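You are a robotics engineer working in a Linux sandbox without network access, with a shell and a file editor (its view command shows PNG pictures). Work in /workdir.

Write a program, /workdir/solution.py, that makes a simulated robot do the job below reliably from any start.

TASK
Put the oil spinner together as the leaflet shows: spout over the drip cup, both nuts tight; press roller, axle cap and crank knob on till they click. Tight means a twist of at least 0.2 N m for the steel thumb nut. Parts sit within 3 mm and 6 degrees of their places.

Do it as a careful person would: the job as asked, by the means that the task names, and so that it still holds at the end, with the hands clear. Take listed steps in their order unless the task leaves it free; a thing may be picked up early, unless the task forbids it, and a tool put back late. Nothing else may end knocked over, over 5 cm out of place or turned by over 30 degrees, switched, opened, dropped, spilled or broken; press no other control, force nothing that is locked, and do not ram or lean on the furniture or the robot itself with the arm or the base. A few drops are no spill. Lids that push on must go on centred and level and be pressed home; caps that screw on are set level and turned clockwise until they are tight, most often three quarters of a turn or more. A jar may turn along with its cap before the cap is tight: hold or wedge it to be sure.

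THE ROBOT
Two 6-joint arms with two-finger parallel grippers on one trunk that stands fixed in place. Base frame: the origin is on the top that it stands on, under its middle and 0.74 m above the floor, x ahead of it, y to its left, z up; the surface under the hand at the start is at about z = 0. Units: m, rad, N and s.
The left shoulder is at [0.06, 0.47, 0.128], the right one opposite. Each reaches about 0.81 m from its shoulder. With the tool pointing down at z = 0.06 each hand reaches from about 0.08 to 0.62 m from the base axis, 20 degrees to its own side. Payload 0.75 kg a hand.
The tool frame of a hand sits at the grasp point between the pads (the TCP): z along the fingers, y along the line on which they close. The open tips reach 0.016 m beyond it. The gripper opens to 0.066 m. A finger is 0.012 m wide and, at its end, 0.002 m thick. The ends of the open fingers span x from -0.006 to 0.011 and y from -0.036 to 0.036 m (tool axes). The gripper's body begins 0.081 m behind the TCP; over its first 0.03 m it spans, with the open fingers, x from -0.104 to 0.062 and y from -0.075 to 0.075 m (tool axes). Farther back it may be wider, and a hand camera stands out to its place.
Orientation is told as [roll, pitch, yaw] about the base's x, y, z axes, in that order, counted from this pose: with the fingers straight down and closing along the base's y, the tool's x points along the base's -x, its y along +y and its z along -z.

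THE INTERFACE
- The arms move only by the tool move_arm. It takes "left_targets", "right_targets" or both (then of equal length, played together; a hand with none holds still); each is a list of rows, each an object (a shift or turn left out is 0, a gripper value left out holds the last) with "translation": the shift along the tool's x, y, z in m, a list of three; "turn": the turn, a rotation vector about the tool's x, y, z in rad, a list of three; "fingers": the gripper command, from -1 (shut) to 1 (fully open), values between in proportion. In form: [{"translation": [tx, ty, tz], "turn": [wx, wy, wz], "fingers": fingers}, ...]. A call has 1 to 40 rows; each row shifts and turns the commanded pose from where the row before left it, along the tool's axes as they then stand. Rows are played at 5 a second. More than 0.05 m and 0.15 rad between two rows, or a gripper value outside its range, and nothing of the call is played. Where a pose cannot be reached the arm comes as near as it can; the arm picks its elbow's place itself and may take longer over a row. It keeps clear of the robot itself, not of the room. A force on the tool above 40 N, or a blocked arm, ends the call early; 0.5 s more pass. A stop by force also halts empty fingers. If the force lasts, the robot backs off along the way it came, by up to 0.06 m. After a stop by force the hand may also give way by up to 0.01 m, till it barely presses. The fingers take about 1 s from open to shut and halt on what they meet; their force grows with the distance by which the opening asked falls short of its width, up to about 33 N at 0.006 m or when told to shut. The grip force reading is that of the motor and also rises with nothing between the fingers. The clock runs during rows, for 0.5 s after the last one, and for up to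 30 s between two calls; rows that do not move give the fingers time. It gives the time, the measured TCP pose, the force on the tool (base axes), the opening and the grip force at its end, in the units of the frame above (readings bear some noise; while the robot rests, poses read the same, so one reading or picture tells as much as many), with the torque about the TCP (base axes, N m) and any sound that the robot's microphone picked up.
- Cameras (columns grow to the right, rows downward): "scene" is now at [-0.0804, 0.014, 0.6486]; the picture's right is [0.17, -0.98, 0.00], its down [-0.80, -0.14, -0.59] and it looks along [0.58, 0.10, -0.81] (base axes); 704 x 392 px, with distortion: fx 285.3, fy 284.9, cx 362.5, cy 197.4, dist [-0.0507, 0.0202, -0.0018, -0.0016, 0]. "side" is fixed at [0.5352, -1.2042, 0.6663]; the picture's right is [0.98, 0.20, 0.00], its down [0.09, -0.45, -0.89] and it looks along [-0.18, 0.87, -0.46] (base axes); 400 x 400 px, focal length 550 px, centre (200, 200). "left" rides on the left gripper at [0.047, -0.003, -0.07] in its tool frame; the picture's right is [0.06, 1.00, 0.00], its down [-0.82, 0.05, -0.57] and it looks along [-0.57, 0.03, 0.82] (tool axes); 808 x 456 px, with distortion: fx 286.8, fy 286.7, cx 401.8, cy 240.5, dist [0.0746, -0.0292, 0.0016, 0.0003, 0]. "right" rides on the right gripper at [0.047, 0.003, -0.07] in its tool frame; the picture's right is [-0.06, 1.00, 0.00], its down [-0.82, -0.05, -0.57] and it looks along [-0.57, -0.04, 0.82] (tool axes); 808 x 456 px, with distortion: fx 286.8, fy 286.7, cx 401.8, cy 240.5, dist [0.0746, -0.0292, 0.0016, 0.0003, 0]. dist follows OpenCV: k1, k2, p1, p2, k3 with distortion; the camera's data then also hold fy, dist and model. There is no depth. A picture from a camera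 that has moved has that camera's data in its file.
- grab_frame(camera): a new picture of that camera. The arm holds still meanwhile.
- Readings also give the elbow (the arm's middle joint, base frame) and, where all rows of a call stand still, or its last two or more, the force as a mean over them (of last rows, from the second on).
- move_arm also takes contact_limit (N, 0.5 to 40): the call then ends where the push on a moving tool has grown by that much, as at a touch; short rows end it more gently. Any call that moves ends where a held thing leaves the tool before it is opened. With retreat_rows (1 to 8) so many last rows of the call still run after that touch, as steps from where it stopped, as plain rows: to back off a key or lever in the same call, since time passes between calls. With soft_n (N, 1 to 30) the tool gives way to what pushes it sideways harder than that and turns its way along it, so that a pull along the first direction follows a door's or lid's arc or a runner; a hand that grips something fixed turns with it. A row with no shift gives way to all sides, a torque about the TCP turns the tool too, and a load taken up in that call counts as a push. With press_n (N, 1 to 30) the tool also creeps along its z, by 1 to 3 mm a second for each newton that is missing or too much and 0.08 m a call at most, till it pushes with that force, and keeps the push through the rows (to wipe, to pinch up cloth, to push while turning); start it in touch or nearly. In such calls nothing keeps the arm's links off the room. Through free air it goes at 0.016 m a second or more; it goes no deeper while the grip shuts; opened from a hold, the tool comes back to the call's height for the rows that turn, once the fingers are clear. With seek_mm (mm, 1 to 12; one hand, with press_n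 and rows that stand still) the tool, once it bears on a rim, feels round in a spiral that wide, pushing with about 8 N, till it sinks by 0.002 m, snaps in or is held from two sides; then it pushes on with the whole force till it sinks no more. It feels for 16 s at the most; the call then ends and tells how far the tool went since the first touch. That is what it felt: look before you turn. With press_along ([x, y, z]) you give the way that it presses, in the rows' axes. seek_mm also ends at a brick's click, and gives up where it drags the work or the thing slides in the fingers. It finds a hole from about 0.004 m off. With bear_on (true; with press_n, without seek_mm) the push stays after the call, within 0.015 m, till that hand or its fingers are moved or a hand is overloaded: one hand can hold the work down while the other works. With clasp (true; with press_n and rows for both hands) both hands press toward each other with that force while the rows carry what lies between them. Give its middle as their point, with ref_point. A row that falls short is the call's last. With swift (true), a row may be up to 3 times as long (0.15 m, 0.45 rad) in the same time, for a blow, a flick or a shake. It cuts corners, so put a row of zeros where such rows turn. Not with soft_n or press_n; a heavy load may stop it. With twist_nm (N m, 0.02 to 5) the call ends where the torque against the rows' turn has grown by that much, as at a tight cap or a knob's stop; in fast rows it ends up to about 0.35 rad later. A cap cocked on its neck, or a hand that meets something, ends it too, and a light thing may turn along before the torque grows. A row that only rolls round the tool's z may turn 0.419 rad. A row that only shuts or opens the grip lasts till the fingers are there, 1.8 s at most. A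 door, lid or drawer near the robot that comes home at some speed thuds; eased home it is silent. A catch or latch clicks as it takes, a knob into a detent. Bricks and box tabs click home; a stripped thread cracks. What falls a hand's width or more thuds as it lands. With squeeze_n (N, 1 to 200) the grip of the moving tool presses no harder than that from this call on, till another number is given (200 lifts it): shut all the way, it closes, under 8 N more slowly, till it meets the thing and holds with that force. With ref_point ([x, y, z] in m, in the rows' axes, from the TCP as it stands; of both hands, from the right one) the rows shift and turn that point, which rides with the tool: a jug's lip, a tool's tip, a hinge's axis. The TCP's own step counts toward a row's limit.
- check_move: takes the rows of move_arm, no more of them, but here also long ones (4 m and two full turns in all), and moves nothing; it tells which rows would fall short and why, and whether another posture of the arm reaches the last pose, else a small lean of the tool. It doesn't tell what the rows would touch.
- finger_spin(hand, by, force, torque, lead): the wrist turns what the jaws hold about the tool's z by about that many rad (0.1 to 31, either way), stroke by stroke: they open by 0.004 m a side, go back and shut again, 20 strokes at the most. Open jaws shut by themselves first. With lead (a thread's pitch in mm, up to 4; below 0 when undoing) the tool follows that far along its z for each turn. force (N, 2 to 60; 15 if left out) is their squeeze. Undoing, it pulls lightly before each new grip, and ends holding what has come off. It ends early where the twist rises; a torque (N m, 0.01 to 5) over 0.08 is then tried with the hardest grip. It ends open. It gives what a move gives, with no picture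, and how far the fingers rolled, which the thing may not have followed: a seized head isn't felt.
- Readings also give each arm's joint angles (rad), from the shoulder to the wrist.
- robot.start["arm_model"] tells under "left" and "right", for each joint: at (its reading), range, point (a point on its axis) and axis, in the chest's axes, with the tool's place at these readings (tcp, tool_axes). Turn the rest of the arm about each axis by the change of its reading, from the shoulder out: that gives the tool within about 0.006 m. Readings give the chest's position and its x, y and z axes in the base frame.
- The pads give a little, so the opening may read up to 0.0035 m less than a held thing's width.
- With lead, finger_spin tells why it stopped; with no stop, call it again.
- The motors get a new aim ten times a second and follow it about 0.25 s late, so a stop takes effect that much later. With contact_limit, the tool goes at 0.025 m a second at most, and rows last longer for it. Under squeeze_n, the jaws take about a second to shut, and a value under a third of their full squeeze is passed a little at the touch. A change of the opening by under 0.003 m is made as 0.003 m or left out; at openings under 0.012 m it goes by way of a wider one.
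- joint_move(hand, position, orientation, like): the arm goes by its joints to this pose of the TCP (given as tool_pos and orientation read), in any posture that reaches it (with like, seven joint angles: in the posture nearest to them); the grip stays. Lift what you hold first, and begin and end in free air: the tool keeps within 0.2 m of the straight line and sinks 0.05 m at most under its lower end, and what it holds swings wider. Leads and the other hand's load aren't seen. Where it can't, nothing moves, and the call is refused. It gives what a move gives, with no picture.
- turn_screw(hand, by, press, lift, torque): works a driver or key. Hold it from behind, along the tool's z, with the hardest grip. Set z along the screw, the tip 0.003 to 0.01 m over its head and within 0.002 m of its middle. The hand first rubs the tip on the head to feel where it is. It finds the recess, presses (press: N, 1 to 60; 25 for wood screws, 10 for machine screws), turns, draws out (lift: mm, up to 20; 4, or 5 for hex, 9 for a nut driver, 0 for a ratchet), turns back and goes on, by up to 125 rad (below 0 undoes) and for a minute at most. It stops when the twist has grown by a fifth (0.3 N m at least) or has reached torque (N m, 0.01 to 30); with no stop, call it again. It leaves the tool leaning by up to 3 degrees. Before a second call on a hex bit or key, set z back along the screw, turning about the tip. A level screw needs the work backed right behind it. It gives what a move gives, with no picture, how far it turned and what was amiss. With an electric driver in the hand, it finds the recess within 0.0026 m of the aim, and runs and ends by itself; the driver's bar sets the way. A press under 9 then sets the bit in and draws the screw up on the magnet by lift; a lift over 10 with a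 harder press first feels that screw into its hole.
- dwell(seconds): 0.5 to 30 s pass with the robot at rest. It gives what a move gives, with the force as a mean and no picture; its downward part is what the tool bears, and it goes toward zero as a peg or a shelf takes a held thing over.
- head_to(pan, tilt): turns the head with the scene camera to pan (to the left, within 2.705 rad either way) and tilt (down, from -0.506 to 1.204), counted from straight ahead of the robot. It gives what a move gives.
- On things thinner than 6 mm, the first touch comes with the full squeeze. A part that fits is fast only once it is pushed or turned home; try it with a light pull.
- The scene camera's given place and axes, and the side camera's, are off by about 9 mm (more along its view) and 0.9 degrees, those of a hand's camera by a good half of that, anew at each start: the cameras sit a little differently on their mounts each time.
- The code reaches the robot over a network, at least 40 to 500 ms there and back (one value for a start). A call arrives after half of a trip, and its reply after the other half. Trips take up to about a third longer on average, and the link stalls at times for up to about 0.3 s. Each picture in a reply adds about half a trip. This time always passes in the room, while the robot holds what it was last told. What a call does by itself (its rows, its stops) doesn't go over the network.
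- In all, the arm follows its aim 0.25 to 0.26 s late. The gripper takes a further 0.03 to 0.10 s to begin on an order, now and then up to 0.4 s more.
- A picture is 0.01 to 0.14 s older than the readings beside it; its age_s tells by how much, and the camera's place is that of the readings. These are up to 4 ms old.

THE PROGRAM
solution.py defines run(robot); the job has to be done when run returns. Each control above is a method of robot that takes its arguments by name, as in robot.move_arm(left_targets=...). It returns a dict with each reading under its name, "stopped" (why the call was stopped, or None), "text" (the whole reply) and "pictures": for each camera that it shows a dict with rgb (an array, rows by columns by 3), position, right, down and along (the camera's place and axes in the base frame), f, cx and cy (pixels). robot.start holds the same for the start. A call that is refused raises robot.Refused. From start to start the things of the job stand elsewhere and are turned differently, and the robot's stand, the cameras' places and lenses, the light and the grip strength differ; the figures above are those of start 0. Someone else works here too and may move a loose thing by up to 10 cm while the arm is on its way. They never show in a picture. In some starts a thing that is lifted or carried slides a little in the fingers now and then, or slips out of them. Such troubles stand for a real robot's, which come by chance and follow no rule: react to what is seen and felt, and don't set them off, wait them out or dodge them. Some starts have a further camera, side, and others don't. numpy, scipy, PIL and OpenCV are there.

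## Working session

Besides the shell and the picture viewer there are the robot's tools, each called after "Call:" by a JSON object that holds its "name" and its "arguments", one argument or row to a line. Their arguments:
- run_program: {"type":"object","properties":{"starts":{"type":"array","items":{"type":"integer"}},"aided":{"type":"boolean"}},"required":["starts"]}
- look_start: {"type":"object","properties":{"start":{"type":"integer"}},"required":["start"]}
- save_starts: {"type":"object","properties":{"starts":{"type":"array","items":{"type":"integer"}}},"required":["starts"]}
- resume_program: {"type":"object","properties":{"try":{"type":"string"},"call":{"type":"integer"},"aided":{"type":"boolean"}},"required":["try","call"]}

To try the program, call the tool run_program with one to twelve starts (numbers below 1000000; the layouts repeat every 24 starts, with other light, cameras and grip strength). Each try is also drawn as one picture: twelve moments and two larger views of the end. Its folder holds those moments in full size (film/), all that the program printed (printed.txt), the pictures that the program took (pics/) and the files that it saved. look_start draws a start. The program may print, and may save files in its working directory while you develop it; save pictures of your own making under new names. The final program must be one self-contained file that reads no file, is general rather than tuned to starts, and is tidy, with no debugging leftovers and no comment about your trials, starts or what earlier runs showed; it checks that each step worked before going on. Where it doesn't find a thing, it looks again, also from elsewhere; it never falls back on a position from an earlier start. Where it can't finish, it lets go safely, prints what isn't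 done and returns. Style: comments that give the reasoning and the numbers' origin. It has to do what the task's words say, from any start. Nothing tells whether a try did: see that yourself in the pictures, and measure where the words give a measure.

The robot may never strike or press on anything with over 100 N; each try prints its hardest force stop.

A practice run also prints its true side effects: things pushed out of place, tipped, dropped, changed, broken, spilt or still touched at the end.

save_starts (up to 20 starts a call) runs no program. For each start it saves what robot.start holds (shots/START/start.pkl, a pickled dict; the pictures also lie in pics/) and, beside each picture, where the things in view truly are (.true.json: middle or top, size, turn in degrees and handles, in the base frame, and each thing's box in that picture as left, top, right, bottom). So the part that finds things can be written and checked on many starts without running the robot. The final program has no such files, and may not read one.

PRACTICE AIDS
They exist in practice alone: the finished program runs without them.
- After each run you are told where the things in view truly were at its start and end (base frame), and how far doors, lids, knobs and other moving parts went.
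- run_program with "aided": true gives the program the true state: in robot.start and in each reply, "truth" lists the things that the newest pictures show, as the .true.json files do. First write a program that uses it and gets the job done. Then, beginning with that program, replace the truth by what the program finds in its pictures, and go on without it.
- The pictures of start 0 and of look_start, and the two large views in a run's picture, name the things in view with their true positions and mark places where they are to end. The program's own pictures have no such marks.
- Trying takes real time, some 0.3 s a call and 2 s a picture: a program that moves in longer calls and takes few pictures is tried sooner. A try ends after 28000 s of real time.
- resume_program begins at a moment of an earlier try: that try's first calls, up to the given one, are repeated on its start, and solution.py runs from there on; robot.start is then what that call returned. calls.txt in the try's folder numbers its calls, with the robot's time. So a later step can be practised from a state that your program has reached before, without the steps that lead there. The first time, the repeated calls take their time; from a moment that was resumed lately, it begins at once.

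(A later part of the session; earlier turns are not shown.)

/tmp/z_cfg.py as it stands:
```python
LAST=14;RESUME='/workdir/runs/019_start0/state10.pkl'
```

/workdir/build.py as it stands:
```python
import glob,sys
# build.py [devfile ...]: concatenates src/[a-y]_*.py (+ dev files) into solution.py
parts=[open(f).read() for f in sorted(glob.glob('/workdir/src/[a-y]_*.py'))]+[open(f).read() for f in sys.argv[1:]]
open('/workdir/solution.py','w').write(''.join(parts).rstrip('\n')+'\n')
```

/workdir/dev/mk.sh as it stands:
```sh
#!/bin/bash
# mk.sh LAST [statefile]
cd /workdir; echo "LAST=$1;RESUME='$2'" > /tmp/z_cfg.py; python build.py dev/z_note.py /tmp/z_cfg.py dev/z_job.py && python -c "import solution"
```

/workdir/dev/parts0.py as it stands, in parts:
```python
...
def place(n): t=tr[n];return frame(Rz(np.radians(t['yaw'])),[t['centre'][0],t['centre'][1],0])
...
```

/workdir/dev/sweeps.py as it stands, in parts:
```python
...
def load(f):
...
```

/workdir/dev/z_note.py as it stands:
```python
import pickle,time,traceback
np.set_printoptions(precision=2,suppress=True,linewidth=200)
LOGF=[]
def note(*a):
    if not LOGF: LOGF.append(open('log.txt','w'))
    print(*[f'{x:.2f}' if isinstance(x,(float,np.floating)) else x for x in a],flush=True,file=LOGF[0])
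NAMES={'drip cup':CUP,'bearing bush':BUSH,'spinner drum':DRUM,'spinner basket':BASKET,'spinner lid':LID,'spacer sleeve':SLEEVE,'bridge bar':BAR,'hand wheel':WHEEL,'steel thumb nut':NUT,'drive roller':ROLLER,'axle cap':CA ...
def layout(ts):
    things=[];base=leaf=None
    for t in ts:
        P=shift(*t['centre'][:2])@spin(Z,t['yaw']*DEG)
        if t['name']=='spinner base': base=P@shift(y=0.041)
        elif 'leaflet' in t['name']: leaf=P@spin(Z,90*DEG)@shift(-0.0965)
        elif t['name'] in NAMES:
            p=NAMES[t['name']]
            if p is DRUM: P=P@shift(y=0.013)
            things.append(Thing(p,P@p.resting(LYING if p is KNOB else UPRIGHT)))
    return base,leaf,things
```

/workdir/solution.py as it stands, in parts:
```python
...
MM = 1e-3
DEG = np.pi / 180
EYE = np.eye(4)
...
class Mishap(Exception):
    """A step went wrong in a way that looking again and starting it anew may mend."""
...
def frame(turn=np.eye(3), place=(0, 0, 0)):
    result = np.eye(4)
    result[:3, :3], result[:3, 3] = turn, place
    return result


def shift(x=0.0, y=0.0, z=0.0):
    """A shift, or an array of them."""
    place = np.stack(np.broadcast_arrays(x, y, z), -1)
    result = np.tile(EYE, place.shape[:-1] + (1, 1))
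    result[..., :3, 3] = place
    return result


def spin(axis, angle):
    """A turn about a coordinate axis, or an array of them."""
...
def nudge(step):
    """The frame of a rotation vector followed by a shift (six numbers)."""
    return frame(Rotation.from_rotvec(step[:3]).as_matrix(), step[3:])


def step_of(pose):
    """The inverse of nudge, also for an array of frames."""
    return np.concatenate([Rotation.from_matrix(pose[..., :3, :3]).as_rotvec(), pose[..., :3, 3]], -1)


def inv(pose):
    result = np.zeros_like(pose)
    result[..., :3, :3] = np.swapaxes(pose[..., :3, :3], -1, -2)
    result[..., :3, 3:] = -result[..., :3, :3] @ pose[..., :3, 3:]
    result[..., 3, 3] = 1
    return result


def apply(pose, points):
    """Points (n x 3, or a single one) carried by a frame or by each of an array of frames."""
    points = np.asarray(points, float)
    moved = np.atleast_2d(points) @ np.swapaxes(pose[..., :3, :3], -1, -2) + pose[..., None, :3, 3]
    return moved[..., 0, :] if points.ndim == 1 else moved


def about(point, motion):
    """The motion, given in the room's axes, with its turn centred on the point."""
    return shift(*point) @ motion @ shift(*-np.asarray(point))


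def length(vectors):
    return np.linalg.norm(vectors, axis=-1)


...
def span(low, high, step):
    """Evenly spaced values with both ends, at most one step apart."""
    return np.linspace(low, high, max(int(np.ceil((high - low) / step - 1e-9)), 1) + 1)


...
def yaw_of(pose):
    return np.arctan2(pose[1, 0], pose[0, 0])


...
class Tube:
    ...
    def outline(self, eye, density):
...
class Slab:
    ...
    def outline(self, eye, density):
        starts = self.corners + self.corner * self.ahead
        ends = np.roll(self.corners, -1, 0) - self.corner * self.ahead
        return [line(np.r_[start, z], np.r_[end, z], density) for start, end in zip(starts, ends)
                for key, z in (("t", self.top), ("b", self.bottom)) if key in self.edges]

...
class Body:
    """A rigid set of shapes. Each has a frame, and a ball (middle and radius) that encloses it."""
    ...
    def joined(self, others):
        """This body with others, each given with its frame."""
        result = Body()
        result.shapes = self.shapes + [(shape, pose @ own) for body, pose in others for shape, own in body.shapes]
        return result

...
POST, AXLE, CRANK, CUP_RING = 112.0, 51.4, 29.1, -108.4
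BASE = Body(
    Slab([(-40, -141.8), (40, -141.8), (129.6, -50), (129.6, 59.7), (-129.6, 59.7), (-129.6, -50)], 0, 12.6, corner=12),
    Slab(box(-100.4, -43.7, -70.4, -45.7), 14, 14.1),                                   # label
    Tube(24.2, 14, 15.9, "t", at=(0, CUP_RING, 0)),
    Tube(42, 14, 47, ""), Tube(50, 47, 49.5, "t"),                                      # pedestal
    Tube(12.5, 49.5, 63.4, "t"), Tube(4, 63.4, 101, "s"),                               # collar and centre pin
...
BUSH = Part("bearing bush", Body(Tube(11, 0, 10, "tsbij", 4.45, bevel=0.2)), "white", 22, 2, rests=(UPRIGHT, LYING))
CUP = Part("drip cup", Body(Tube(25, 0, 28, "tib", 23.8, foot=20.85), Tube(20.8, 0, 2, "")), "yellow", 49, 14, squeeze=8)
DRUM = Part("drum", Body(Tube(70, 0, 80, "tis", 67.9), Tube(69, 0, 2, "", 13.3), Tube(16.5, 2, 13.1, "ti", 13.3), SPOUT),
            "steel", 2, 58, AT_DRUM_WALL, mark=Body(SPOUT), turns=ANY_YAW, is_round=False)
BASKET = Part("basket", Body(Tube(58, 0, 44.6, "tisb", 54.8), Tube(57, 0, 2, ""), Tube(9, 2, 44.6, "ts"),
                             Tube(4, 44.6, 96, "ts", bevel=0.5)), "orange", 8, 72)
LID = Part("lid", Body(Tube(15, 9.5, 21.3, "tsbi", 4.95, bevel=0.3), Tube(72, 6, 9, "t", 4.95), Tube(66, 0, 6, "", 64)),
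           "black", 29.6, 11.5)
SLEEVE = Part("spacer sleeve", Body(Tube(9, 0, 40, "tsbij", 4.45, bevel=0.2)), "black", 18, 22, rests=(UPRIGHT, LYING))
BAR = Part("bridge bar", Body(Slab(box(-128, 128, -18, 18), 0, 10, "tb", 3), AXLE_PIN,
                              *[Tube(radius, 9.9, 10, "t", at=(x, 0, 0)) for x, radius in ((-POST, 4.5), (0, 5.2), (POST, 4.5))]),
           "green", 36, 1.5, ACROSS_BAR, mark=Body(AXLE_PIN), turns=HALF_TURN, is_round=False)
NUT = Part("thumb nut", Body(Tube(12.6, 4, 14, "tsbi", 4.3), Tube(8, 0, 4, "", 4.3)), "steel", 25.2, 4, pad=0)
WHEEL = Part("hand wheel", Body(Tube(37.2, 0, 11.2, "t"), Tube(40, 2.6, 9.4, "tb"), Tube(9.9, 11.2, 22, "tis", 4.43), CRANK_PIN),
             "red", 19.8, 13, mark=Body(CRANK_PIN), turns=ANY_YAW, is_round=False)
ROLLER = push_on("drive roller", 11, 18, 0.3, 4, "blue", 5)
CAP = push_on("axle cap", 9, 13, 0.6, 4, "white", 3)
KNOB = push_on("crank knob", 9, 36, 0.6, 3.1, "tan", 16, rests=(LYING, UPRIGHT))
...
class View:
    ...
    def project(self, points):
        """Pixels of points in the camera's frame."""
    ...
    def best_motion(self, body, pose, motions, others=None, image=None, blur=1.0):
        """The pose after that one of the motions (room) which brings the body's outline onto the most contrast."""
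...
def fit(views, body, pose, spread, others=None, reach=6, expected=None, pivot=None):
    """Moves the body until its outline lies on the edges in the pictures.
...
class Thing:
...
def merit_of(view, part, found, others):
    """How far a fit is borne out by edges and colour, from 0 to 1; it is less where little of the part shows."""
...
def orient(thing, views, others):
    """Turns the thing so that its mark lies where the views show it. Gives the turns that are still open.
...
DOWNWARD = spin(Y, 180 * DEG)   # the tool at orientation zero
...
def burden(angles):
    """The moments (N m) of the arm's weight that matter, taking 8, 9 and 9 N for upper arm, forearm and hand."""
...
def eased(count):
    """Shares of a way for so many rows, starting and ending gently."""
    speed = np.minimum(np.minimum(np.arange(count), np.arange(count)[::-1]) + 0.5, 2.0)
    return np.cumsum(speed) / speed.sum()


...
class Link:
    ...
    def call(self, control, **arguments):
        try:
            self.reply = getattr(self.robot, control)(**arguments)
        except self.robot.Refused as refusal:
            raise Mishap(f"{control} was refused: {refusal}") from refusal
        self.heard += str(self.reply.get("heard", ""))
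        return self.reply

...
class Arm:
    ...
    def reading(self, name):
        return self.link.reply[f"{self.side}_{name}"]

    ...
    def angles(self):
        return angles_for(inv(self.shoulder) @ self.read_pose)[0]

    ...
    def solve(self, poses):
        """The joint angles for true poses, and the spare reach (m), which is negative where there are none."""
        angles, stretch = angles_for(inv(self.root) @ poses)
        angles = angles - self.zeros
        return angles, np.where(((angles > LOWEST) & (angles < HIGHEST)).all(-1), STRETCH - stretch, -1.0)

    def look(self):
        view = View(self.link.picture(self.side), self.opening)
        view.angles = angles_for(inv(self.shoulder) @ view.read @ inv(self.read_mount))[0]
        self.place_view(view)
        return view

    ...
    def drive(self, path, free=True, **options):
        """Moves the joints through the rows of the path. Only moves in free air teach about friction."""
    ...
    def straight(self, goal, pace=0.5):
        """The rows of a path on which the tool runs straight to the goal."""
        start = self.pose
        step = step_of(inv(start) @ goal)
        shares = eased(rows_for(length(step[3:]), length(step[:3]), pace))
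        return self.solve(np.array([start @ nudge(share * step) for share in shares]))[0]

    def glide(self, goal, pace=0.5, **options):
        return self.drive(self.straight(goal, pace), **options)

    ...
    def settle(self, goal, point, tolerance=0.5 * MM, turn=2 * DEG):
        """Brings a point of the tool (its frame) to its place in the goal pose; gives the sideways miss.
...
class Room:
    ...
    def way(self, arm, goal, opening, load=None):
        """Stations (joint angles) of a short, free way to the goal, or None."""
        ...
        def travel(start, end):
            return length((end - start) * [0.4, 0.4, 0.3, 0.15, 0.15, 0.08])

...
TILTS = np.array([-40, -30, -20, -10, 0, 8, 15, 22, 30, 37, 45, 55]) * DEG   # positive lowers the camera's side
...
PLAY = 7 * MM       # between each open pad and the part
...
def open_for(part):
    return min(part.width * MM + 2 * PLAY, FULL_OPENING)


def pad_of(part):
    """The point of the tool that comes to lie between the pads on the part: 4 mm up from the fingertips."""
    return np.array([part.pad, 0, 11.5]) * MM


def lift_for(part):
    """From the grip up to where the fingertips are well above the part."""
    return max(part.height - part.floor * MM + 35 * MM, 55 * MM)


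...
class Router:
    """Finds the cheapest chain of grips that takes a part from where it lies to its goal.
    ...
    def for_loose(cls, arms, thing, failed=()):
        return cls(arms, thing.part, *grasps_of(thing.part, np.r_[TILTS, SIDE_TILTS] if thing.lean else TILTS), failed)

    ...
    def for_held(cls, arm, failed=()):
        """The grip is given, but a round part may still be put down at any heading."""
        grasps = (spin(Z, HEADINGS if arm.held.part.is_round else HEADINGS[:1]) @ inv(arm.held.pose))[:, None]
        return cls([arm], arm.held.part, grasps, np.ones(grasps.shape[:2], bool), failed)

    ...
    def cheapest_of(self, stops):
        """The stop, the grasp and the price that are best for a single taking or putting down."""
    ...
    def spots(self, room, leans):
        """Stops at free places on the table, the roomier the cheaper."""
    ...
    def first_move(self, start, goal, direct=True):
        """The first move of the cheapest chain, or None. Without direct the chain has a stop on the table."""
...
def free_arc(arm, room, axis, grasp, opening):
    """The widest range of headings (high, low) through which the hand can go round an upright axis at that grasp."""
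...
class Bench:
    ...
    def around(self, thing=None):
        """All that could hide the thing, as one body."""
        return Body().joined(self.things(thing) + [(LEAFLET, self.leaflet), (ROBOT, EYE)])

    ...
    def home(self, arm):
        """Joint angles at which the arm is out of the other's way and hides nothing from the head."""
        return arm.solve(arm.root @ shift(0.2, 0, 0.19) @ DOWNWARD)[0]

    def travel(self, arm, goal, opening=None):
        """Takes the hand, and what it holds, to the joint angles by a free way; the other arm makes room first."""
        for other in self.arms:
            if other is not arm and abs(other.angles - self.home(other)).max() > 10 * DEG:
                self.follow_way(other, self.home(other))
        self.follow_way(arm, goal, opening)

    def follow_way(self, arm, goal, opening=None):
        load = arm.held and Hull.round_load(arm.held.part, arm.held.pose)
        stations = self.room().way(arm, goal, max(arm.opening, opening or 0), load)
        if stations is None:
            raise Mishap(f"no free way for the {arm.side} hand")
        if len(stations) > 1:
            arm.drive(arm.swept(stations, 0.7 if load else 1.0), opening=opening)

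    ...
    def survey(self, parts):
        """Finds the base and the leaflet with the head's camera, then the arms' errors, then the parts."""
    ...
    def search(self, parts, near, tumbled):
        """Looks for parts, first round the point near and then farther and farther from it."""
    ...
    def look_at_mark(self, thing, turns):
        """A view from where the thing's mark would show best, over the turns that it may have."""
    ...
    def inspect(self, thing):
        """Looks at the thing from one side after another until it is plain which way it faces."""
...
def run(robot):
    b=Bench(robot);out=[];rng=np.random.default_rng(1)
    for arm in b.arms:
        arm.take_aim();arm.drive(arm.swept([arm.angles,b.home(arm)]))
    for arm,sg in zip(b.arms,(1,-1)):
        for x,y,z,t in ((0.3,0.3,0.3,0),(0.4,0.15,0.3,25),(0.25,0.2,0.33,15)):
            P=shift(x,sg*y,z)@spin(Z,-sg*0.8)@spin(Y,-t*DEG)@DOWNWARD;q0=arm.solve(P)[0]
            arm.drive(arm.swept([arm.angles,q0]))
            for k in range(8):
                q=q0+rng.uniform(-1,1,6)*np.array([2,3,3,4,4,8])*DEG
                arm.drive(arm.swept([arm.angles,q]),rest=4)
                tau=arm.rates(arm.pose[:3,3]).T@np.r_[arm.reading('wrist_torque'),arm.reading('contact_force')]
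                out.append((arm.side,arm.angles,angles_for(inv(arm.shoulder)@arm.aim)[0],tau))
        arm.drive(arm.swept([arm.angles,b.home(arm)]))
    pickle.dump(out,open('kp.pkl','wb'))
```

Call:
{"name": "run_program", "arguments": {
  "starts": [0,10]
}}

```text
start 0: the program ran to its end; ended at 123 s after 60 calls; force stops 0; side effects: none; picture: runs/021_start0/film.png
truly, at the start (base frame, m): spinner base middle [0.325, 0.033, 0.084], turned -88.0 degrees; drip cup middle [0.214, -0.328, 0.014], turned -37.0 degrees; bearing bush middle [0.085, -0.231, 0.005], turned 82.0 degrees; spinner drum middle [0.56, 0.294, 0.04], turned 95.0 degrees; spinner basket middle [0.282, 0.298, 0.048], turned -85.0 degrees; spinner lid middle [0.269, 0.484, 0.011], turned 159.0 degrees; spacer sleeve middle [0.13, -0.085, 0.02], turned -131.0 degrees; spacer sleeve middle [0.336, -0.258, 0.02], turned 61.0 degrees; bridge bar middle [0.279, -0.173, 0.021], turned -169.0 degrees; hand wheel middle [0.496, -0.377, 0.013], turned 146.0 degrees; steel thumb nut middle [0.109, -0.173, 0.007], turned -112.0 degrees; steel thumb nut middle [0.472, -0.028, 0.007], turned -40.0 degrees; drive roller middle [0.445, -0.221, 0.009], turned -32.0 degrees; axle cap middle [0.507, -0.239, 0.007], turned 174.0 degrees; crank knob middle [0.407, 0.225, 0.009], turned 86.0 degrees; oil spinner leaflet middle [0.634, -0.01, 0.133], turned -90.0 degrees
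truly, at the end (base frame, m): spinner base middle [0.325, 0.033, 0.084], turned -88.0 degrees; drip cup middle [0.214, -0.328, 0.014], turned -37.0 degrees; bearing bush middle [0.085, -0.231, 0.005], turned 82.0 degrees; spinner drum middle [0.56, 0.294, 0.04], turned 95.0 degrees; spinner basket middle [0.282, 0.298, 0.048], turned -85.0 degrees; spinner lid middle [0.269, 0.484, 0.011], turned 159.0 degrees; spacer sleeve middle [0.13, -0.085, 0.02], turned -131.0 degrees; spacer sleeve middle [0.336, -0.258, 0.02], turned 61.0 degrees; bridge bar middle [0.279, -0.173, 0.021], turned -169.0 degrees; hand wheel middle [0.496, -0.377, 0.013], turned 146.0 degrees; steel thumb nut middle [0.109, -0.173, 0.007], turned -112.0 degrees; steel thumb nut middle [0.472, -0.028, 0.007], turned -40.0 degrees; drive roller middle [0.445, -0.221, 0.009], turned -32.0 degrees; axle cap middle [0.507, -0.239, 0.007], turned 174.0 degrees; crank knob middle [0.407, 0.225, 0.009], turned 86.0 degrees

start 10: the program ran to its end; ended at 122 s after 60 calls; force stops 0; side effects: none; picture: runs/021_start10/film.png
truly, at the start (base frame, m): spinner base middle [0.382, -0.017, 0.084], turned 2.0 degrees; drip cup middle [0.093, -0.211, 0.014], turned 156.0 degrees; bearing bush middle [0.606, -0.294, 0.005], turned 151.0 degrees; spinner drum middle [0.482, 0.322, 0.04], turned -172.0 degrees; spinner basket middle [0.281, 0.261, 0.048], turned 141.0 degrees; spinner lid middle [0.272, 0.487, 0.011], turned 49.0 degrees; spacer sleeve middle [0.502, -0.34, 0.02], turned 131.0 degrees; spacer sleeve middle [0.154, -0.146, 0.02], turned -170.0 degrees; bridge bar middle [0.533, -0.4, 0.021], turned -175.0 degrees; hand wheel middle [0.395, -0.242,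 0.013], turned -9.0 degrees; steel thumb nut middle [0.314, -0.34, 0.007], turned -125.0 degrees; steel thumb nut middle [0.248, -0.472, 0.007], turned -95.0 degrees; drive roller middle [0.205, -0.194, 0.009], turned 7.0 degrees; axle cap middle [0.215, -0.129, 0.007], turned -28.0 degrees; crank knob middle [0.607, 0.421, 0.009], turned -127.0 degrees; oil spinner leaflet middle [0.634, -0.01, 0.133], turned -90.0 degrees
truly, at the end (base frame, m): spinner base middle [0.382, -0.017, 0.084], turned 2.0 degrees; drip cup middle [0.093, -0.211, 0.014], turned 156.0 degrees; bearing bush middle [0.606, -0.294, 0.005], turned 151.0 degrees; spinner drum middle [0.482, 0.322, 0.04], turned -172.0 degrees; spinner basket middle [0.281, 0.261, 0.048], turned 141.0 degrees; spinner lid middle [0.272, 0.487, 0.011], turned 49.0 degrees; spacer sleeve middle [0.502, -0.34, 0.02], turned 131.0 degrees; spacer sleeve middle [0.154, -0.146, 0.02], turned -170.0 degrees; bridge bar middle [0.533, -0.4, 0.021], turned -175.0 degrees; hand wheel middle [0.395, -0.242, 0.013], turned -9.0 degrees; steel thumb nut middle [0.314, -0.34, 0.007], turned -125.0 degrees; steel thumb nut middle [0.248, -0.472, 0.007], turned -95.0 degrees; drive roller middle [0.205, -0.194, 0.009], turned 7.0 degrees; axle cap middle [0.215, -0.129, 0.007], turned -28.0 degrees; crank knob middle [0.607, 0.421, 0.009], turned -127.0 degrees
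```

```bash
cd /workdir; cat > /tmp/t6.py <<'E'
import sys,pickle;sys.path.insert(0,'/workdir')
from solution import *
for r in ('0','10'):
  o=pickle.load(open(f'runs/021_start{r}/kp.pkl','rb'))
  for side in ('left','right'):
    q,a,t=(np.array([e[k] for e in o if e[0]==side]) for k in (1,2,3));M=burden(q)
    txt=''
    for j in range(6):
        d=(q-a)[:,j]/DEG
        A=np.c_[t[:,j],np.ones(len(q))]
        if j in (1,3,4): A=np.c_[A,M[:,j]]
        c=np.linalg.lstsq(A,d,rcond=None)[0];txt+=f' j{j+1}: {c[0]:.2f} deg/Nm (res {np.std(d-A@c):.2f}, tau sd {t[:,j].std():.2f}) |'
    print(r,side,txt)
E
python /tmp/t6.py
```

```text
0 left  j1: 0.25 deg/Nm (res 0.14, tau sd 0.25) | j2: 0.33 deg/Nm (res 0.74, tau sd 1.35) | j3: 0.14 deg/Nm (res 0.28, tau sd 2.51) | j4: 0.23 deg/Nm (res 0.14, tau sd 0.12) | j5: 0.00 deg/Nm (res 0.26, tau sd 1.64) | j6: 1.65 deg/Nm (res 0.16, tau sd 0.04) |
0 right  j1: 0.30 deg/Nm (res 0.14, tau sd 0.29) | j2: 0.06 deg/Nm (res 0.83, tau sd 1.36) | j3: 0.08 deg/Nm (res 0.26, tau sd 3.64) | j4: 0.22 deg/Nm (res 0.14, tau sd 0.19) | j5: 0.06 deg/Nm (res 0.22, tau sd 2.30) | j6: 3.58 deg/Nm (res 0.20, tau sd 0.04) |
10 left  j1: 0.21 deg/Nm (res 0.16, tau sd 0.38) | j2: 0.32 deg/Nm (res 0.70, tau sd 1.27) | j3: 0.14 deg/Nm (res 0.25, tau sd 2.47) | j4: 0.25 deg/Nm (res 0.18, tau sd 0.19) | j5: 0.03 deg/Nm (res 0.23, tau sd 1.55) | j6: 3.13 deg/Nm (res 0.25, tau sd 0.04) |
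10 right  j1: 0.39 deg/Nm (res 0.14, tau sd 0.43) | j2: 0.10 deg/Nm (res 0.79, tau sd 1.44) | j3: 0.09 deg/Nm (res 0.23, tau sd 3.48) | j4: 0.11 deg/Nm (res 0.16, tau sd 0.22) | j5: 0.04 deg/Nm (res 0.20, tau sd 2.18) | j6: 4.13 deg/Nm (res 0.18, tau sd 0.04) |
```

```bash
cd /workdir; cat > src/h_job.py <<'E'
# ---------------------------------------------------------------- the job

@dataclass(eq=False)
class Step:
    """One part's place. Heights are those of its foot, in mm, in the host's frame (the base's if there is none)."""

    part: Part
    x: float
    y: float
    seat: float          # where it comes to rest
    mouth: float         # where it first needs to be centred
    clear: float         # where it is well above what it goes onto
    host: Part = None
    clicks: bool = False


STEPS = [
    Step(BUSH, 0, 0, 66, 101, 121),
    Step(CUP, 0, CUP_RING, 14, 18, 75),
    Step(DRUM, 0, 0, 50, 76, 118),
    Step(BASKET, 0, 0, 76, 101, 145),
    Step(LID, 0, 0, 48.5, 96, 115, BASKET),
    Step(SLEEVE, -POST, 0, 108, 168, 188),
    Step(SLEEVE, POST, 0, 108, 168, 188),
    Step(BAR, 0, 0, 148, 172, 191),
    Step(NUT, -POST, 0, 165.4, 168, 188),
    Step(NUT, POST, 0, 165.4, 168, 188),
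    Step(WHEEL, AXLE, 0, 10, 41, 58, BAR),
    Step(ROLLER, 0, 0, 11, 24, 43, BAR, clicks=True),
    Step(CAP, AXLE, 0, 33, 41, 59, BAR, clicks=True),
    Step(KNOB, CRANK, 0, 11, 25, 45, WHEEL, clicks=True)]

HOVER = 3.5 * MM    # over a pin while the part is centred; heights are known to about 1.5 mm
# Where to try next when a part lands on its pin's top. The chamfers catch it from 2 mm off.
SEARCH = [(0, 0), (0, 0)] + [(2 * MM * np.cos(a), 2 * MM * np.sin(a)) for a in np.array([0, 180, 90, 270]) * DEG]
PITCH, THREAD = 1.25 * MM, 7.4 * MM    # of the studs; a nut goes down that far from where it rests to the bar
TWIST = 0.3                            # N m beyond friction; half as much again as the task asks
ATTEMPTS = 7


@dataclass(eq=False)
class Load:
    """A part in the fingers. Frames are in the tool's frame."""

    part: Part
    pose: np.ndarray
    shown: np.ndarray = None    # the pose that fits its picture best, which is off a little but shows any slip


class Job(Bench):
    def __init__(self, robot):
        super().__init__(robot)
        self.done, self.failed = [], []    # steps; tool poses at which something went wrong
        self.tumbled = False               # whether a part may have fallen over

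    def seat_of(self, step, fitted=None):
        """The part's frame when fitted, in the base's frame."""
        host = next((thing.pose for thing in fitted or self.fitted if thing.part is step.host), EYE)
        return host @ shift(step.x * MM, step.y * MM, step.seat * MM)

    def assembly(self, without=None):
        return BASE.joined([(thing.part.body, thing.pose) for thing in self.fitted if thing is not without])

    # ------------------------------------------------------------ measuring

    def measure_grip(self, arm, view):
        """Notes how the part sits in the fingers just after they have shut on it.

        One picture tells the lean badly, so that is taken over from how the part stood on the table.
        """
        held = arm.held
        pad, expected = view.tool @ shift(*pad_of(held.part)), view.tool @ held.pose
        spread = (0.2, 0.3, 2, 0.5, 0.5, 0.5) if held.part is DRUM else (0.2, 0.3, 0.5, 1.5, 0.7, 0.5)
        found = fit([view], held.part.body, expected, spread, reach=9, pivot=pad)
        free = fit([view], held.part.body, found.pose, (3, 6, 3, 3, 1, 3), reach=4, pivot=pad)
        merit = merit_of(view, held.part, free, Body())
        note("grip", held.part.name, found.support, found.count, step_of(inv(pad) @ found.pose @ inv(expected) @ pad) / np.repeat([DEG, MM], 3),
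             "free", free.support, merit, step_of(inv(pad) @ free.pose @ inv(found.pose) @ pad) / np.repeat([DEG, MM], 3))
        show(view, [(held.part.body, found.pose)])
        held.pose, held.shown = inv(view.tool) @ found.pose, inv(view.tool) @ free.pose

    def has_slipped(self, arm, view):
        """Whether the part has moved in the fingers; if so, its pose is brought up to date as well as may be."""
        held = arm.held
        if arm.opening < held.part.width * MM / 2:
            raise Mishap(f"the {held.part.name} has left the fingers")
        pad, before = view.tool @ shift(*pad_of(held.part)), view.tool @ held.shown
        now = fit([view], held.part.body, before, (3, 6, 3, 3, 1, 3), reach=6, pivot=pad)
        points, pixels, normals = view.outline(held.part.body, before)
        moved = ((view.project(apply(inv(view.pose) @ now.pose @ inv(before), points)) - pixels) * normals).sum(1)
        note("slip?", held.part.name, now.support, np.sqrt(np.mean(moved ** 2)), step_of(inv(pad) @ now.pose @ inv(before) @ pad) / np.repeat([DEG, MM], 3), arm.opening / MM)
        if np.sqrt(np.mean(moved ** 2)) < 1.5:
            return False
        held.pose, held.shown = inv(view.tool) @ now.pose @ inv(held.shown) @ held.pose, inv(view.tool) @ now.pose
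        return True

    def measure_base(self, view, expected, screen):
        """The base as this view has it, which takes in what is left of the arm's errors."""
        found = fit([view], self.assembly(), expected, (0.3, 0.3, 1, 2, 2, 1), screen, reach=6)
        note("base", found.support, found.count, step_of(inv(expected) @ found.pose) / np.repeat([DEG, MM], 3))
        return found.pose if found.support > 0.35 and found.count > 100 else expected

    # ------------------------------------------------------------ taking and putting down

    def take(self, thing, move, lift):
        arm, part = move.arm, thing.part
        self.travel(arm, arm.solve(shift(z=lift) @ thing.pose @ move.grasp)[0], open_for(part))
        self.measure(thing, arm.look())
        self.failed.append(thing.pose @ move.grasp)
        arm.glide(thing.pose @ move.grasp)
        self.measure(thing, arm.look())
        arm.settle(thing.pose @ move.grasp, pad_of(part), 1.5 * MM)
        arm.grip(0, squeeze_n=part.squeeze)
        note("gripped", part.name, arm.opening / MM, arm.reading("finger_force"))
        if not max(part.width / 2, part.width - 4) < arm.opening / MM < part.width + 2:
            raise Mishap(f"the fingers did not shut on the {part.name}")
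        grip = inv(arm.pose) @ thing.pose
        self.loose.remove(thing)
        arm.held, arm.moves = Load(part, shift(y=-apply(grip @ move.grasp, pad_of(part))[Y]) @ grip), 0
        self.measure_grip(arm, arm.look())
        arm.glide(shift(z=lift) @ arm.pose)
        self.failed.pop()

    def let_go(self, arm, rise):
        arm.grip(open_for(arm.held.part))
        arm.held, arm.moves = None, 0
        arm.glide(shift(z=rise) @ arm.pose)

    def set_down(self, arm, target=None):
        """Puts the held part on the table, at the target or wherever it suits."""
        part, router = arm.held.part, Router.for_held(arm, self.failed)
        stop, grasp, price = router.cheapest_of([router.stop(target, self.room())] if target is not None else [])
        if not np.isfinite(price):
            stop, grasp, price = router.cheapest_of(router.spots(self.room(), part.rests))
        if not np.isfinite(price):
            raise Mishap(f"no place to put the {part.name} down")
        pose = stop.pose @ grasp @ arm.held.pose
        self.travel(arm, arm.solve(shift(z=stop.lift) @ pose @ inv(arm.held.pose))[0])
        self.has_slipped(arm, arm.look())
        arm.glide(shift(z=4 * MM) @ pose @ inv(arm.held.pose))
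        arm.glide(shift(z=-1.5 * MM) @ pose @ inv(arm.held.pose), 0.2, free=False)
        self.loose.append(Thing(part, pose))
        self.let_go(arm, stop.lift)
        self.measure(self.loose[-1], arm.look())
        return self.loose[-1]

    # ------------------------------------------------------------ fitting

    def mount(self, arm, step, seat):
        """Centres the held part over its place and lowers it there. Gives the base as seen from close by."""
        held, part, base = arm.held, step.part, self.base
        depth, lift = (step.mouth - step.seat) * MM, (step.clear - step.seat) * MM

        def tool_at(height, aside=(0, 0)):
            return base @ seat @ shift(*aside, height) @ inv(held.pose)

        def height():
            return (inv(base @ seat) @ arm.pose @ held.pose)[Z, 3]

        def measure():
            view = arm.look()
            if self.has_slipped(arm, view):
                note("SLIPPED")
            found = self.measure_base(view, base, Body().joined([(part.body, view.tool @ held.pose)]))
            show(view, [(part.body, view.tool @ held.pose), (self.assembly(), found)])
            note("   off", step_of(inv(found @ seat) @ view.tool @ held.pose) / np.repeat([DEG, MM], 3))
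            return found

        self.travel(arm, arm.solve(tool_at(lift))[0])
        base = measure()
        self.failed.append(tool_at(0))
        for aside in SEARCH:
            arm.glide(tool_at(depth + HOVER, aside), 0.3)
            base = measure()
            miss = arm.settle(tool_at(depth + HOVER, aside), held.pose[:3, 3], 0.7 * MM, (2 if part.is_round else 0.3) * DEG)
            note("settled", miss / MM, (height() - depth) / MM)
            arm.glide(tool_at(max(depth - 9 * MM, -MM), aside), 0.15, free=False)
            note("in", (height() - depth) / MM, step_of(inv(base @ seat) @ arm.pose @ held.pose) / np.repeat([DEG, MM], 3), arm.reading("contact_force"))
            if depth < 5 * MM or height() < depth - 3 * MM:
                break
            note("BLOCKED")
            measure()
            arm.glide(tool_at(depth + 3 * HOVER), 0.3)
        else:
            raise Mishap(f"the {part.name} does not go onto its pin")
        if depth > 8 * MM:
            arm.glide(tool_at(0), 0.2, free=False)
            note("down", step_of(inv(base @ seat) @ arm.pose @ held.pose) / np.repeat([DEG, MM], 3), arm.reading("contact_force"))
        if step.clicks:
            self.press(arm, tool_at(0))
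        self.failed.pop()
        return base

    def press(self, arm, home):
        """Aims deeper and deeper below the home pose until the part clicks; the wrist is kept from giving way."""
        wish = home
        while "snap" not in self.link.heard:
            if arm.reading("contact_force")[Z] > 34 or (home - wish)[Z, 3] > 60 * MM or self.link.reply["stopped"]:
                raise Mishap(f"the {arm.held.part.name} does not click")
            righting = nudge(np.r_[0.5 * step_of(home @ inv(arm.pose))[:3], 0, 0, -4 * MM])
            wish = about(apply(wish @ arm.held.pose, (0, 0, 0)), righting) @ wish
            arm.drive(arm.solve(wish)[0], free=False)
            note("press", (home - wish)[Z, 3] / MM, step_of(inv(home @ arm.held.pose) @ arm.pose @ arm.held.pose) / np.repeat([DEG, MM], 3), arm.reading("contact_force"))
        arm.drive(arm.solve(home)[0], free=False)

    def tighten(self, arm, axis, grasp):
        """Screws the nut down in strokes, the first with the grip that brought it. axis is its frame as it rests."""
        upright = grasp[Z, Z] < -0.999
        opening = open_for(NUT)
        high, low = free_arc(arm, self.room(self.fitted[-1]), axis, grasp, opening)
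        turned, stops = 0.0, 0

        def hand(heading, rise=0.0):
            return axis @ spin(Z, heading) @ shift(z=rise - min(turned * PITCH / (2 * np.pi), THREAD)) @ grasp

        def swing(start, end, rise, rate):
            headings = start + eased(int(abs(end - start) / rate) + 2) * (end - start)
            path = arm.solve(hand(headings, rise))[0]
            if upright:    # only the last joint has to move
                path = np.c_[np.tile(arm.angles[:5], (len(path), 1)), path[:, 5]]
            return path

        def heading():
            return low - 0.2 + (yaw_of(inv(axis) @ arm.pose @ inv(grasp)) - low + 0.2) % (2 * np.pi)

        while turned < 1.5 * 2 * np.pi * THREAD / PITCH:
            start = heading()
            # The stop on torque comes a quarter of a second late, so the last turn and a half is made slowly.
            rate = 0.08 if stops else 0.4 if upright and turned + high - low < 2 * np.pi * (THREAD / PITCH - 1.5) else 0.11
            stopped = arm.drive(swing(start, low, 0, rate), free=False, twist_nm=TWIST)["stopped"]
            stroke = start - heading()
            turned += stroke
            note("stroke", stroke, turned, stopped, arm.reading("wrist_torque"), arm.reading("contact_force"),
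                 step_of(inv(hand(heading())) @ arm.pose) / np.repeat([DEG, MM], 3), arm.opening / MM)
            stops = stops + 1 if stopped and stroke < 0.35 else int(bool(stopped))
            if stops == 2:
                return turned
            arm.grip(opening)
            arm.held = None
            if not stopped or heading() - low < 0.6:
                if upright:
                    arm.drive(swing(heading(), high, 0, 0.4))
                else:
                    arm.drive(np.vstack([arm.straight(hand(heading(), 18 * MM)), swing(heading(), high, 18 * MM, 0.13)]))
                    arm.glide(hand(high), 0.3)
            miss = arm.settle(hand(min(heading(), high)), pad_of(NUT), 0.7 * MM, 4 * DEG)
            arm.grip(0)
            note("   regrip", miss / MM, arm.opening / MM)
            if abs(arm.opening / MM - NUT.width) > 3:
                raise Mishap("the fingers did not shut on the nut")
        raise Mishap("the nut turns without getting tight")

    def check_seat(self, view, thing, step, base):
        """How far above its seat the part is seen, and how well it is seen."""
        part, screen = thing.part, Body().joined([(thing.part.body, base @ thing.pose)])
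        self.fitted.remove(thing)
        base = self.measure_base(view, base, screen)
        others = Body().joined([(self.assembly(), base)])
        self.fitted.append(thing)
        seat = base @ thing.pose
        rises = shift(z=span(-2, max(step.mouth - step.seat, 8) + 2, 0.5) * MM)
        found = fit([view], part.body, view.best_motion(part.body, seat, rises, others), (1, 1, 0.01, 0.7, 0.7, 3), others, reach=4)
        merit = merit_of(view, part, found, others)
        note("seated", part.name, merit, found.count, step_of(inv(seat) @ found.pose) / np.repeat([DEG, MM], 3))
        show(view, [(part.body, found.pose), (self.assembly(thing), base)])
        return (inv(seat) @ found.pose)[Z, 3], merit

    def goal_for(self, router, step, room, seat):
        """The router's stop at the step's place. For a nut the grasps are priced by the strokes that they allow."""
        extra = 0.0
        if step.part is NUT:
            arcs = np.array([[-np.diff(free_arc(arm, room, seat, grasp, open_for(NUT)))[0] if 0 <= tilt < 50 * DEG else 0.0
                              for grasp, tilt in zip(router.grasps[0], TILTS)] for arm in self.arms])
            extra = np.where(arcs > 0.7, 40 / (arcs + 0.01) + 25 * (TILTS != 0), np.inf)[:, None]
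            extra -= extra.min()
        return router.stop(seat, room, (step.clear - step.seat) * MM, extra)

    def bring(self, thing, step):
        """Gets the thing into a hand that can fit it; gives that arm."""
        for _ in range(4):
            if not thing.oriented:
                self.inspect(thing)
            room, router = self.room(thing), Router.for_loose(self.arms, thing, self.failed)
            start = router.stop(thing.pose, room)
            move = router.first_move(start, self.goal_for(router, step, room, self.base @ self.seat_of(step)))
            if move is None:
                break
            note("move", thing.part.name, move.arm.side, move.final, np.arctan2(-(thing.pose @ move.grasp)[Z, X], -(thing.pose @ move.grasp)[Z, Z]) / DEG)
            self.take(thing, move, start.lift)
            if move.final:
                return move
            thing = self.set_down(move.arm, move.target)
        raise Mishap(f"no grip takes the {thing.part.name} to its place")

    def attempt(self, step):
        part, seat = step.part, self.seat_of(step)
        self.recount()
        things = [thing for thing in self.loose if thing.part is part]
        if not things:
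            raise Mishap(f"the {part.name} is nowhere to be seen")
        thing = min(things, key=lambda thing: length(thing.middle - (self.base @ seat)[:3, 3]))
        if part in (ROLLER, CAP) and not self.tumbled:
            thing.oriented = True
        move = self.bring(thing, step)
        arm, lift = move.arm, (step.clear - step.seat) * MM
        if part is NUT:
            grasp = spin(Z, -yaw_of(move.grasp @ DOWNWARD)) @ move.grasp
            high, _ = free_arc(arm, self.room(), self.base @ seat, grasp, open_for(NUT))
            seat = seat @ spin(Z, high - yaw_of(move.grasp @ DOWNWARD))
        elif part.is_round:
            router = Router.for_held(arm, self.failed)
            _, grasp, price = router.cheapest_of([router.stop(self.base @ seat, self.room(), lift)])
            if not np.isfinite(price):
                raise Mishap(f"the {part.name} cannot be fitted with this grip")
            seat = seat @ grasp @ arm.held.pose
        self.link.heard = ""
        base = self.mount(arm, step, seat)
        thing = Thing(part, self.seat_of(step))
        self.fitted.append(thing)
        if part is NUT:
            self.tighten(arm, base @ thing.pose, grasp)
            thing.pose = shift(z=-THREAD) @ thing.pose
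        arm.grip(open_for(part))
        arm.held, arm.moves = None, 0
        arm.glide(shift(z=min(lift, lift_for(part))) @ arm.pose)
        view = arm.look()
        self.check_seat(view, thing, step, base)
        if part is WHEEL:
            seen = Thing(part, base @ thing.pose)
            orient(seen, [view], Body().joined([(self.assembly(thing), base)]))
            note("wheel yaw", yaw_of(inv(base) @ seen.pose) / DEG)
        if part is DRUM:
            seen = Thing(part, self.base @ thing.pose)
            self.fitted.remove(thing)
            orient(seen, [self.look_at_mark(seen, EYE[None])], self.around())
            self.fitted.append(thing)
            note("drum yaw", seen.oriented, step_of(inv(self.base @ thing.pose) @ seen.pose) / np.repeat([DEG, MM], 3))

    def make_way(self):
        """Moves to free places those parts that the growing spinner would box in before their turn comes."""
        fitted, waiting = [], list(self.loose)
        for step in STEPS:
            seat = self.seat_of(step, fitted)
            thing = min((thing for thing in waiting if thing.part is step.part), default=None,
                        key=lambda thing: length(thing.middle - (self.base @ seat)[:3, 3]))
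            if thing:
                waiting.remove(thing)
                spinner = [(BASE, self.base)] + [(other.part.body, self.base @ other.pose) for other in fitted]
                router = Router.for_loose(self.arms, thing)
                later = self.room(things=spinner + [(other.part.body, other.pose) for other in waiting])
                price = router.cheapest_of([router.stop(thing.pose, later)])[2]
                note("later", thing.part.name, price)
                if price > 4 and router.cheapest_of([router.stop(thing.pose, self.room(thing))])[2] < price - 1:
                    if not thing.oriented and thing.lean:
                        self.inspect(thing)
                    start = router.stop(thing.pose, self.room(thing))
                    goal = router.stop(self.base @ seat, self.room(things=spinner + self.things(thing)[1:]), (step.clear - step.seat) * MM)
                    move = router.first_move(start, goal, direct=False)
                    if move:
                        self.take(thing, move, start.lift)
                        waiting.append(self.set_down(move.arm, move.target))
                        waiting[-1].oriented = thing.oriented
            fitted.append(Thing(step.part, seat))

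    # ------------------------------------------------------------ when things go wrong

    def recount(self):
        """Searches for the parts that are neither fitted nor known to lie somewhere."""
        missing = [step.part for step in STEPS]
        for thing in self.loose + self.fitted:
            missing.remove(thing.part)
        if missing:
            self.search(missing, self.last_seen, self.tumbled)

    def recover(self):
        """Gets both hands empty and up in the free air."""
        for arm in self.arms:
            if arm.held and arm.opening < arm.held.part.width * MM / 2:
                self.last_seen, self.tumbled, arm.held = arm.pose[:3, 3], True, None
            if abs(arm.angles - self.home(arm)).max() > 10 * DEG:
                if not arm.held:
                    arm.grip(max(arm.opening + 2 * PLAY, 30 * MM))
                arm.glide(shift(z=60 * MM) @ arm.pose, 0.3, free=False)
            if arm.held:
                self.set_down(arm)

    def do(self, step):
        for _ in range(ATTEMPTS):
            try:
                return self.attempt(step)
            except Mishap as mishap:
                print(f"Trouble with the {step.part.name}: {mishap}.")
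                note("MISHAP", mishap)
                self.recover()
        raise Mishap("too many attempts")

    def leave(self):
        for arm in self.arms:
            self.follow_way(arm, self.home(arm))


E
cat > dev/z_job.py <<'E'
import os
WATCH=[None];SHOWN=[0];CALLS=[0];JOB=[None]
def show(view,items,scale=1.5):
    im=cv2.resize(view.rgb.clip(0,255).astype(np.uint8)[...,::-1],None,fx=scale,fy=scale,interpolation=cv2.INTER_CUBIC)
    for k,(body,pose) in enumerate(items):
        others=Body().joined([it for j,it in enumerate(items) if j!=k])
        for p in view.outline(body,pose,others)[1]:
            u,v=np.round((p+0.5)*scale-0.5).astype(int);im[v,u]=[(0,0,255),(255,255,0),(255,0,255)][k%3]
    cv2.imwrite(f'v{CALLS[0]:04d}_{SHOWN[0]:03d}.jpg',im,[1,90]);note(f'      [v{CALLS[0]:04d}_{SHOWN[0]:03d}]');SHOWN[0]+=1
class Spy:
    def __init__(s,robot): s.r=robot;s.start=robot.start;s.Refused=robot.Refused;s.truth={}
    def __getattr__(s,name):
        f=getattr(s.r,name)
        def g(**k):
            r=f(**k);CALLS[0]+=1
            s.last=r
            extra=[l for l in r['text'].split('\n') if l and 'joints allow' not in l and not l.startswith(('time_s','left_','right_','chest','head ','stops so far'))]
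            if extra and name!='grab_frame': note('   >>',CALLS[0],name,' | '.join(extra)[:400])
            b=JOB[0]
            if name=='grab_frame' and WATCH[0] and b:
                for t in r.get('truth',[]):
                    if t['name']=='spinner base': s.base=t
                for t in r.get('truth',[]):
                    if NAMES.get(t['name']) is WATCH[0] and hasattr(s,'base'):
                        B=shift(*s.base['centre'][:2])@spin(Z,s.base['yaw']*DEG)@shift(y=0.041)
                        c=apply(inv(B),t['centre']);txt=''
                        for a in b.arms:
                            if a.held:
                                e=apply(b.base,c)-apply(a.pose@a.held.pose,(0,0,a.held.part.height/2))
                                if length(e)<0.03: txt=f' inhand err {e/MM}'
                        if length(c[:2])<0.14 or txt: note('      T',c/MM,'tilt',t['tilt'],'yaw',t['yaw']-s.base['yaw'],t['foot_top_z'],'B',s.base['centre'][:2],s.base['yaw'],txt)
            return r
        return g
class P(pickle.Pickler):
    def persistent_id(s,o):
        if isinstance(o,Part): return ('part',o.name)
        if isinstance(o,Step): return ('step',STEPS.index(o))
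        if isinstance(o,Spy): return ('robot',0)
def save(b,k):
    P(open(f'state{k:02d}.pkl','wb')).dump(dict(k=k,calls=CALLS[0],job=b));note('==== step',k,'call',CALLS[0],'time',b.link.reply['time_s'],'cpu',time.process_time())
def restore(robot,f):
    class U(pickle.Unpickler):
        def persistent_load(s,i): return {'part':lambda:{p.name:p for p in NAMES.values()}[i[1]],'step':lambda:STEPS[i[1]],'robot':lambda:robot}[i[0]]()
        def find_class(s,m,n): return globals()[n] if n in ('Job','Arm','Link','Thing','Load') else super().find_class(m,n)
    st=U(open(f,'rb')).load();CALLS[0]=st['calls']
    return st['job'],st['k']
def run(robot):
    robot=Spy(robot)
    try:
        if RESUME:
            b,first=restore(robot,RESUME);b.link.call('dwell',seconds=0.5);JOB[0]=b
        else:
            b=JOB[0]=Job(robot);first=0
            b.survey([s.part for s in STEPS]);note('surveyed',b.link.reply['time_s'],'cpu',time.process_time())
            b.make_way()
        for k in range(first,LAST):
            save(b,k);WATCH[0]=STEPS[k].part
            b.do(STEPS[k])
        save(b,LAST)
        b.leave();robot.grab_frame(camera='scene')
    except Exception:
        note(traceback.format_exc());print(traceback.format_exc()[-300:])
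E
cat >> dev/z_note.py <<'E'

import sys as _sys,types as _types
if __name__ not in _sys.modules or _sys.modules[__name__].__dict__ is not globals():
    class _M(_types.ModuleType):
        def __getattr__(s,n): return globals()[n]
    _sys.modules[__name__]=_M(__name__)
E
dev/mk.sh 14; cat > dev/plantest.py <<'E'
import sys,time,pickle,json,glob
sys.path.insert(0,'/workdir')
import solution
from solution import *
def truths(s):
    seen={}
    for f in sorted(glob.glob(f'/workdir/shots/{s}/pics/*.true.json')):
        d=json.load(open(f));ts=d if isinstance(d,list) else d.get('things',d)
        for t in ts: seen[(t['name'],tuple(t['centre']))]=t
    return list(seen.values())
class R:
    def __init__(s,k): s.start=pickle.load(open(f'/workdir/shots/{k}/start.pkl','rb'))
class Fake(Job):
    def take(s,thing,move,lift):
        a=thing.pose@move.grasp;s.txt+=f" {move.arm.side[0]}{np.arctan2(-a[2,0],-a[2,2])/DEG:.0f}"
        s.loose.remove(thing);move.arm.held=Load(thing.part,inv(move.grasp))
    def set_down(s,arm,target=None):
        s.loose.append(Thing(arm.held.part,target));s.txt+=f"[{arm.held.part.name.split()[-1]} {target[0,3]:.2f},{target[1,3]:.2f}]";arm.held=None;return s.loose[-1]
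if __name__=='__main__':
  for s in map(int,sys.argv[1:]):
    b=Fake(R(s));b.base,b.leaflet,b.loose=layout(truths(s));b.txt='pre:';t0=time.time();later=[]
    solution.note=lambda *a: later.append(f'{a[1].split()[-1]} {a[2]:.1f}') if a[0] in('later','chain') and a[2]>(3.5 if a[0]=='later' else 6) else None
    b.make_way();t1=time.time();later.append('||')
    for step in STEPS:
        seat=b.seat_of(step);b.txt+=' | '+step.part.name.split()[-1]+':'
        th=min([t for t in b.loose if t.part is step.part],key=lambda t:length(t.middle-(b.base@seat)[:3,3]),default=None)
        if th is None: b.txt+=' unseen'
        else:
            try: b.bring(th,step).arm.held=None
            except Mishap: b.txt+=' NONE';b.loose.remove(th) if th in b.loose else None
        b.fitted.append(Thing(step.part,seat))
    print(s,f'{t1-t0:.0f}+{time.time()-t1:.0f}s',b.txt,'\n     ',later,flush=True)
E
(python dev/plantest.py 0 1 2 3 4 5 > /tmp/o1 2>&1 & python dev/plantest.py 6 7 8 9 10 11 > /tmp/o2 2>&1; wait); cat /tmp/o1 /tmp/o2
```

```text
0 3+5s pre: | bush: r22 | cup: r0 | drum: l15 | basket: l15 | lid: l15 | sleeve: l8 | sleeve: r8 | bar: r22 | nut: r30[nut 0.09,0.18] l0 | nut: r0 | wheel: r22 | roller: r30 | cap: r22 | knob: l-35 
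      ['nut 3.9', '||', 'nut 15.4', 'knob 7.1']
1 3+10s pre: | bush: r0 | cup: r0 | drum: l0 | basket: l15 | lid: l8 | sleeve: r30 | sleeve: r0 | bar: r8 | nut: l8[nut 0.21,0.21] l0 | nut: r0 | wheel: r-10 | roller: l37 | cap: r0 | knob: l-35 
      ['||', 'nut 11.4', 'roller 6.1', 'knob 6.4']
2 4+8s pre: | bush: r22 | cup: r8 | drum: l0 | basket: l15 | lid: l15 | sleeve: r0[sleeve 0.12,-0.06] l0 | sleeve: r8 | bar: r30 | nut: l0 | nut: r0 | wheel: r22 | roller: r30 | cap: r22 | knob: l40[knob 0.23,-0.13] r-35 
      ['||', 'sleeve 11.4', 'roller 6.1', 'knob 19.5']
3 6+6s pre: | bush: r0 | cup: r0 | drum: l37 | basket: r15 | lid: l30 | sleeve: r37 | sleeve: r-10 | bar: r22 | nut: l0 | nut: r0 | wheel: r0 | roller: r30 | cap: r0 | knob: l-35 
      ['roller 3.7', '||', 'roller 7.0', 'knob 6.8']
4 4+8s pre: l-0[knob 0.11,0.18] | bush: r15 | cup: r-10 | drum: l0 | basket: l0 | lid: l0 | sleeve: l37 | sleeve: r0 | bar: r15 | nut: r0[nut 0.12,-0.09] l0 | nut: r0 | wheel: r8 | roller: r22 | cap: r8 | knob: l-35 
      ['knob inf', 'knob 20.3', '||', 'nut 11.5', 'knob 6.9']
5 3+10s pre: | bush: r15 | cup: r0 | drum: l0 | basket: l0 | lid: l0 | sleeve: r30 | sleeve: r22 | bar: r0[bar 0.15,-0.18] l30 | nut: r-10[nut 0.12,-0.09] l0 | nut: r37 | wheel: r22 | roller: l15 | cap: r45 | knob: l-35 
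      ['||', 'bar 13.7', 'nut 14.2', 'nut 8.4', 'knob 7.4']
6 5+8s pre: l22[sleeve 0.36,0.39] | bush: r22 | cup: r0 | drum: l0 | basket: l22 | lid: l15 | sleeve: l0 | sleeve: r8 | bar: r30 | nut: r0[nut 0.15,0.00] l0 | nut: r0 | wheel: r30 | roller: r30 | cap: r22 | knob: l25[knob 0.20,-0.13] r-35 
      ['sleeve inf', 'sleeve 15.1', '||', 'nut 10.7', 'knob 18.2']
7 4+12s pre: | bush: r15 | cup: r22 | drum: l0 | basket: l0 | lid: l0 | sleeve: r0 | sleeve: r37 | bar: r8 | nut: r0 | nut: r8[nut 0.09,0.12] l0 | wheel: r30 | roller: r15 | cap: l22 | knob: l-35 
      ['||', 'nut 12.5']
8 4+8s pre: r15[roller 0.15,0.12] | bush: r22 | cup: r0 | drum: l0 | basket: l15 | lid: l15 | sleeve: l8 | sleeve: r8 | bar: r30 | nut: r0[nut 0.15,0.00] l0 | nut: r0 | wheel: r22 | roller: l15 | cap: r15 | knob: l-35 
      ['roller 4.6', 'roller 15.2', '||', 'nut 10.7', 'knob 6.8']
9 2+9s pre: | bush: l8 | cup: l0 | drum: l15 | basket: l22 | lid: l22 | sleeve: l45 | sleeve: r30 | bar: r0[bar 0.15,0.03] l15 | nut: r0[nut 0.18,0.03] l0 | nut: r45 | wheel: r37 | roller: r0[roller 0.18,0.03] l22 | cap: l37 | knob: l-0[knob 0.25,-0.05] r-35 
      ['||', 'bar 11.7', 'nut 10.9', 'roller 13.4', 'knob 15.7']
10 3+8s pre: | bush: r30 | cup: r0 | drum: l0 | basket: l22 | lid: l15 | sleeve: l30 | sleeve: r45 | bar: r0[bar 0.09,-0.15] l22 | nut: r0[nut 0.15,0.00] l0 | nut: r0[nut 0.09,-0.18] l37 | wheel: r30 | roller: l37 | cap: l30 | knob: l-35 
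      ['||', 'bar 12.3', 'nut 10.7', 'nut 13.4', 'knob 7.2']
11 6+8s pre: l-0[knob 0.13,0.29] | bush: r30 | cup: r0 | drum: l0 | basket: l8 | lid: l8 | sleeve: l30 | sleeve: r0 | bar: r15 | nut: r8[nut 0.12,-0.06] l0 | nut: r0 | wheel: r15 | roller: r22 | cap: r15 | knob: l-35 
      ['knob inf', 'knob 20.1', '||', 'bush 6.5', 'nut 11.4', 'knob 6.8']
```

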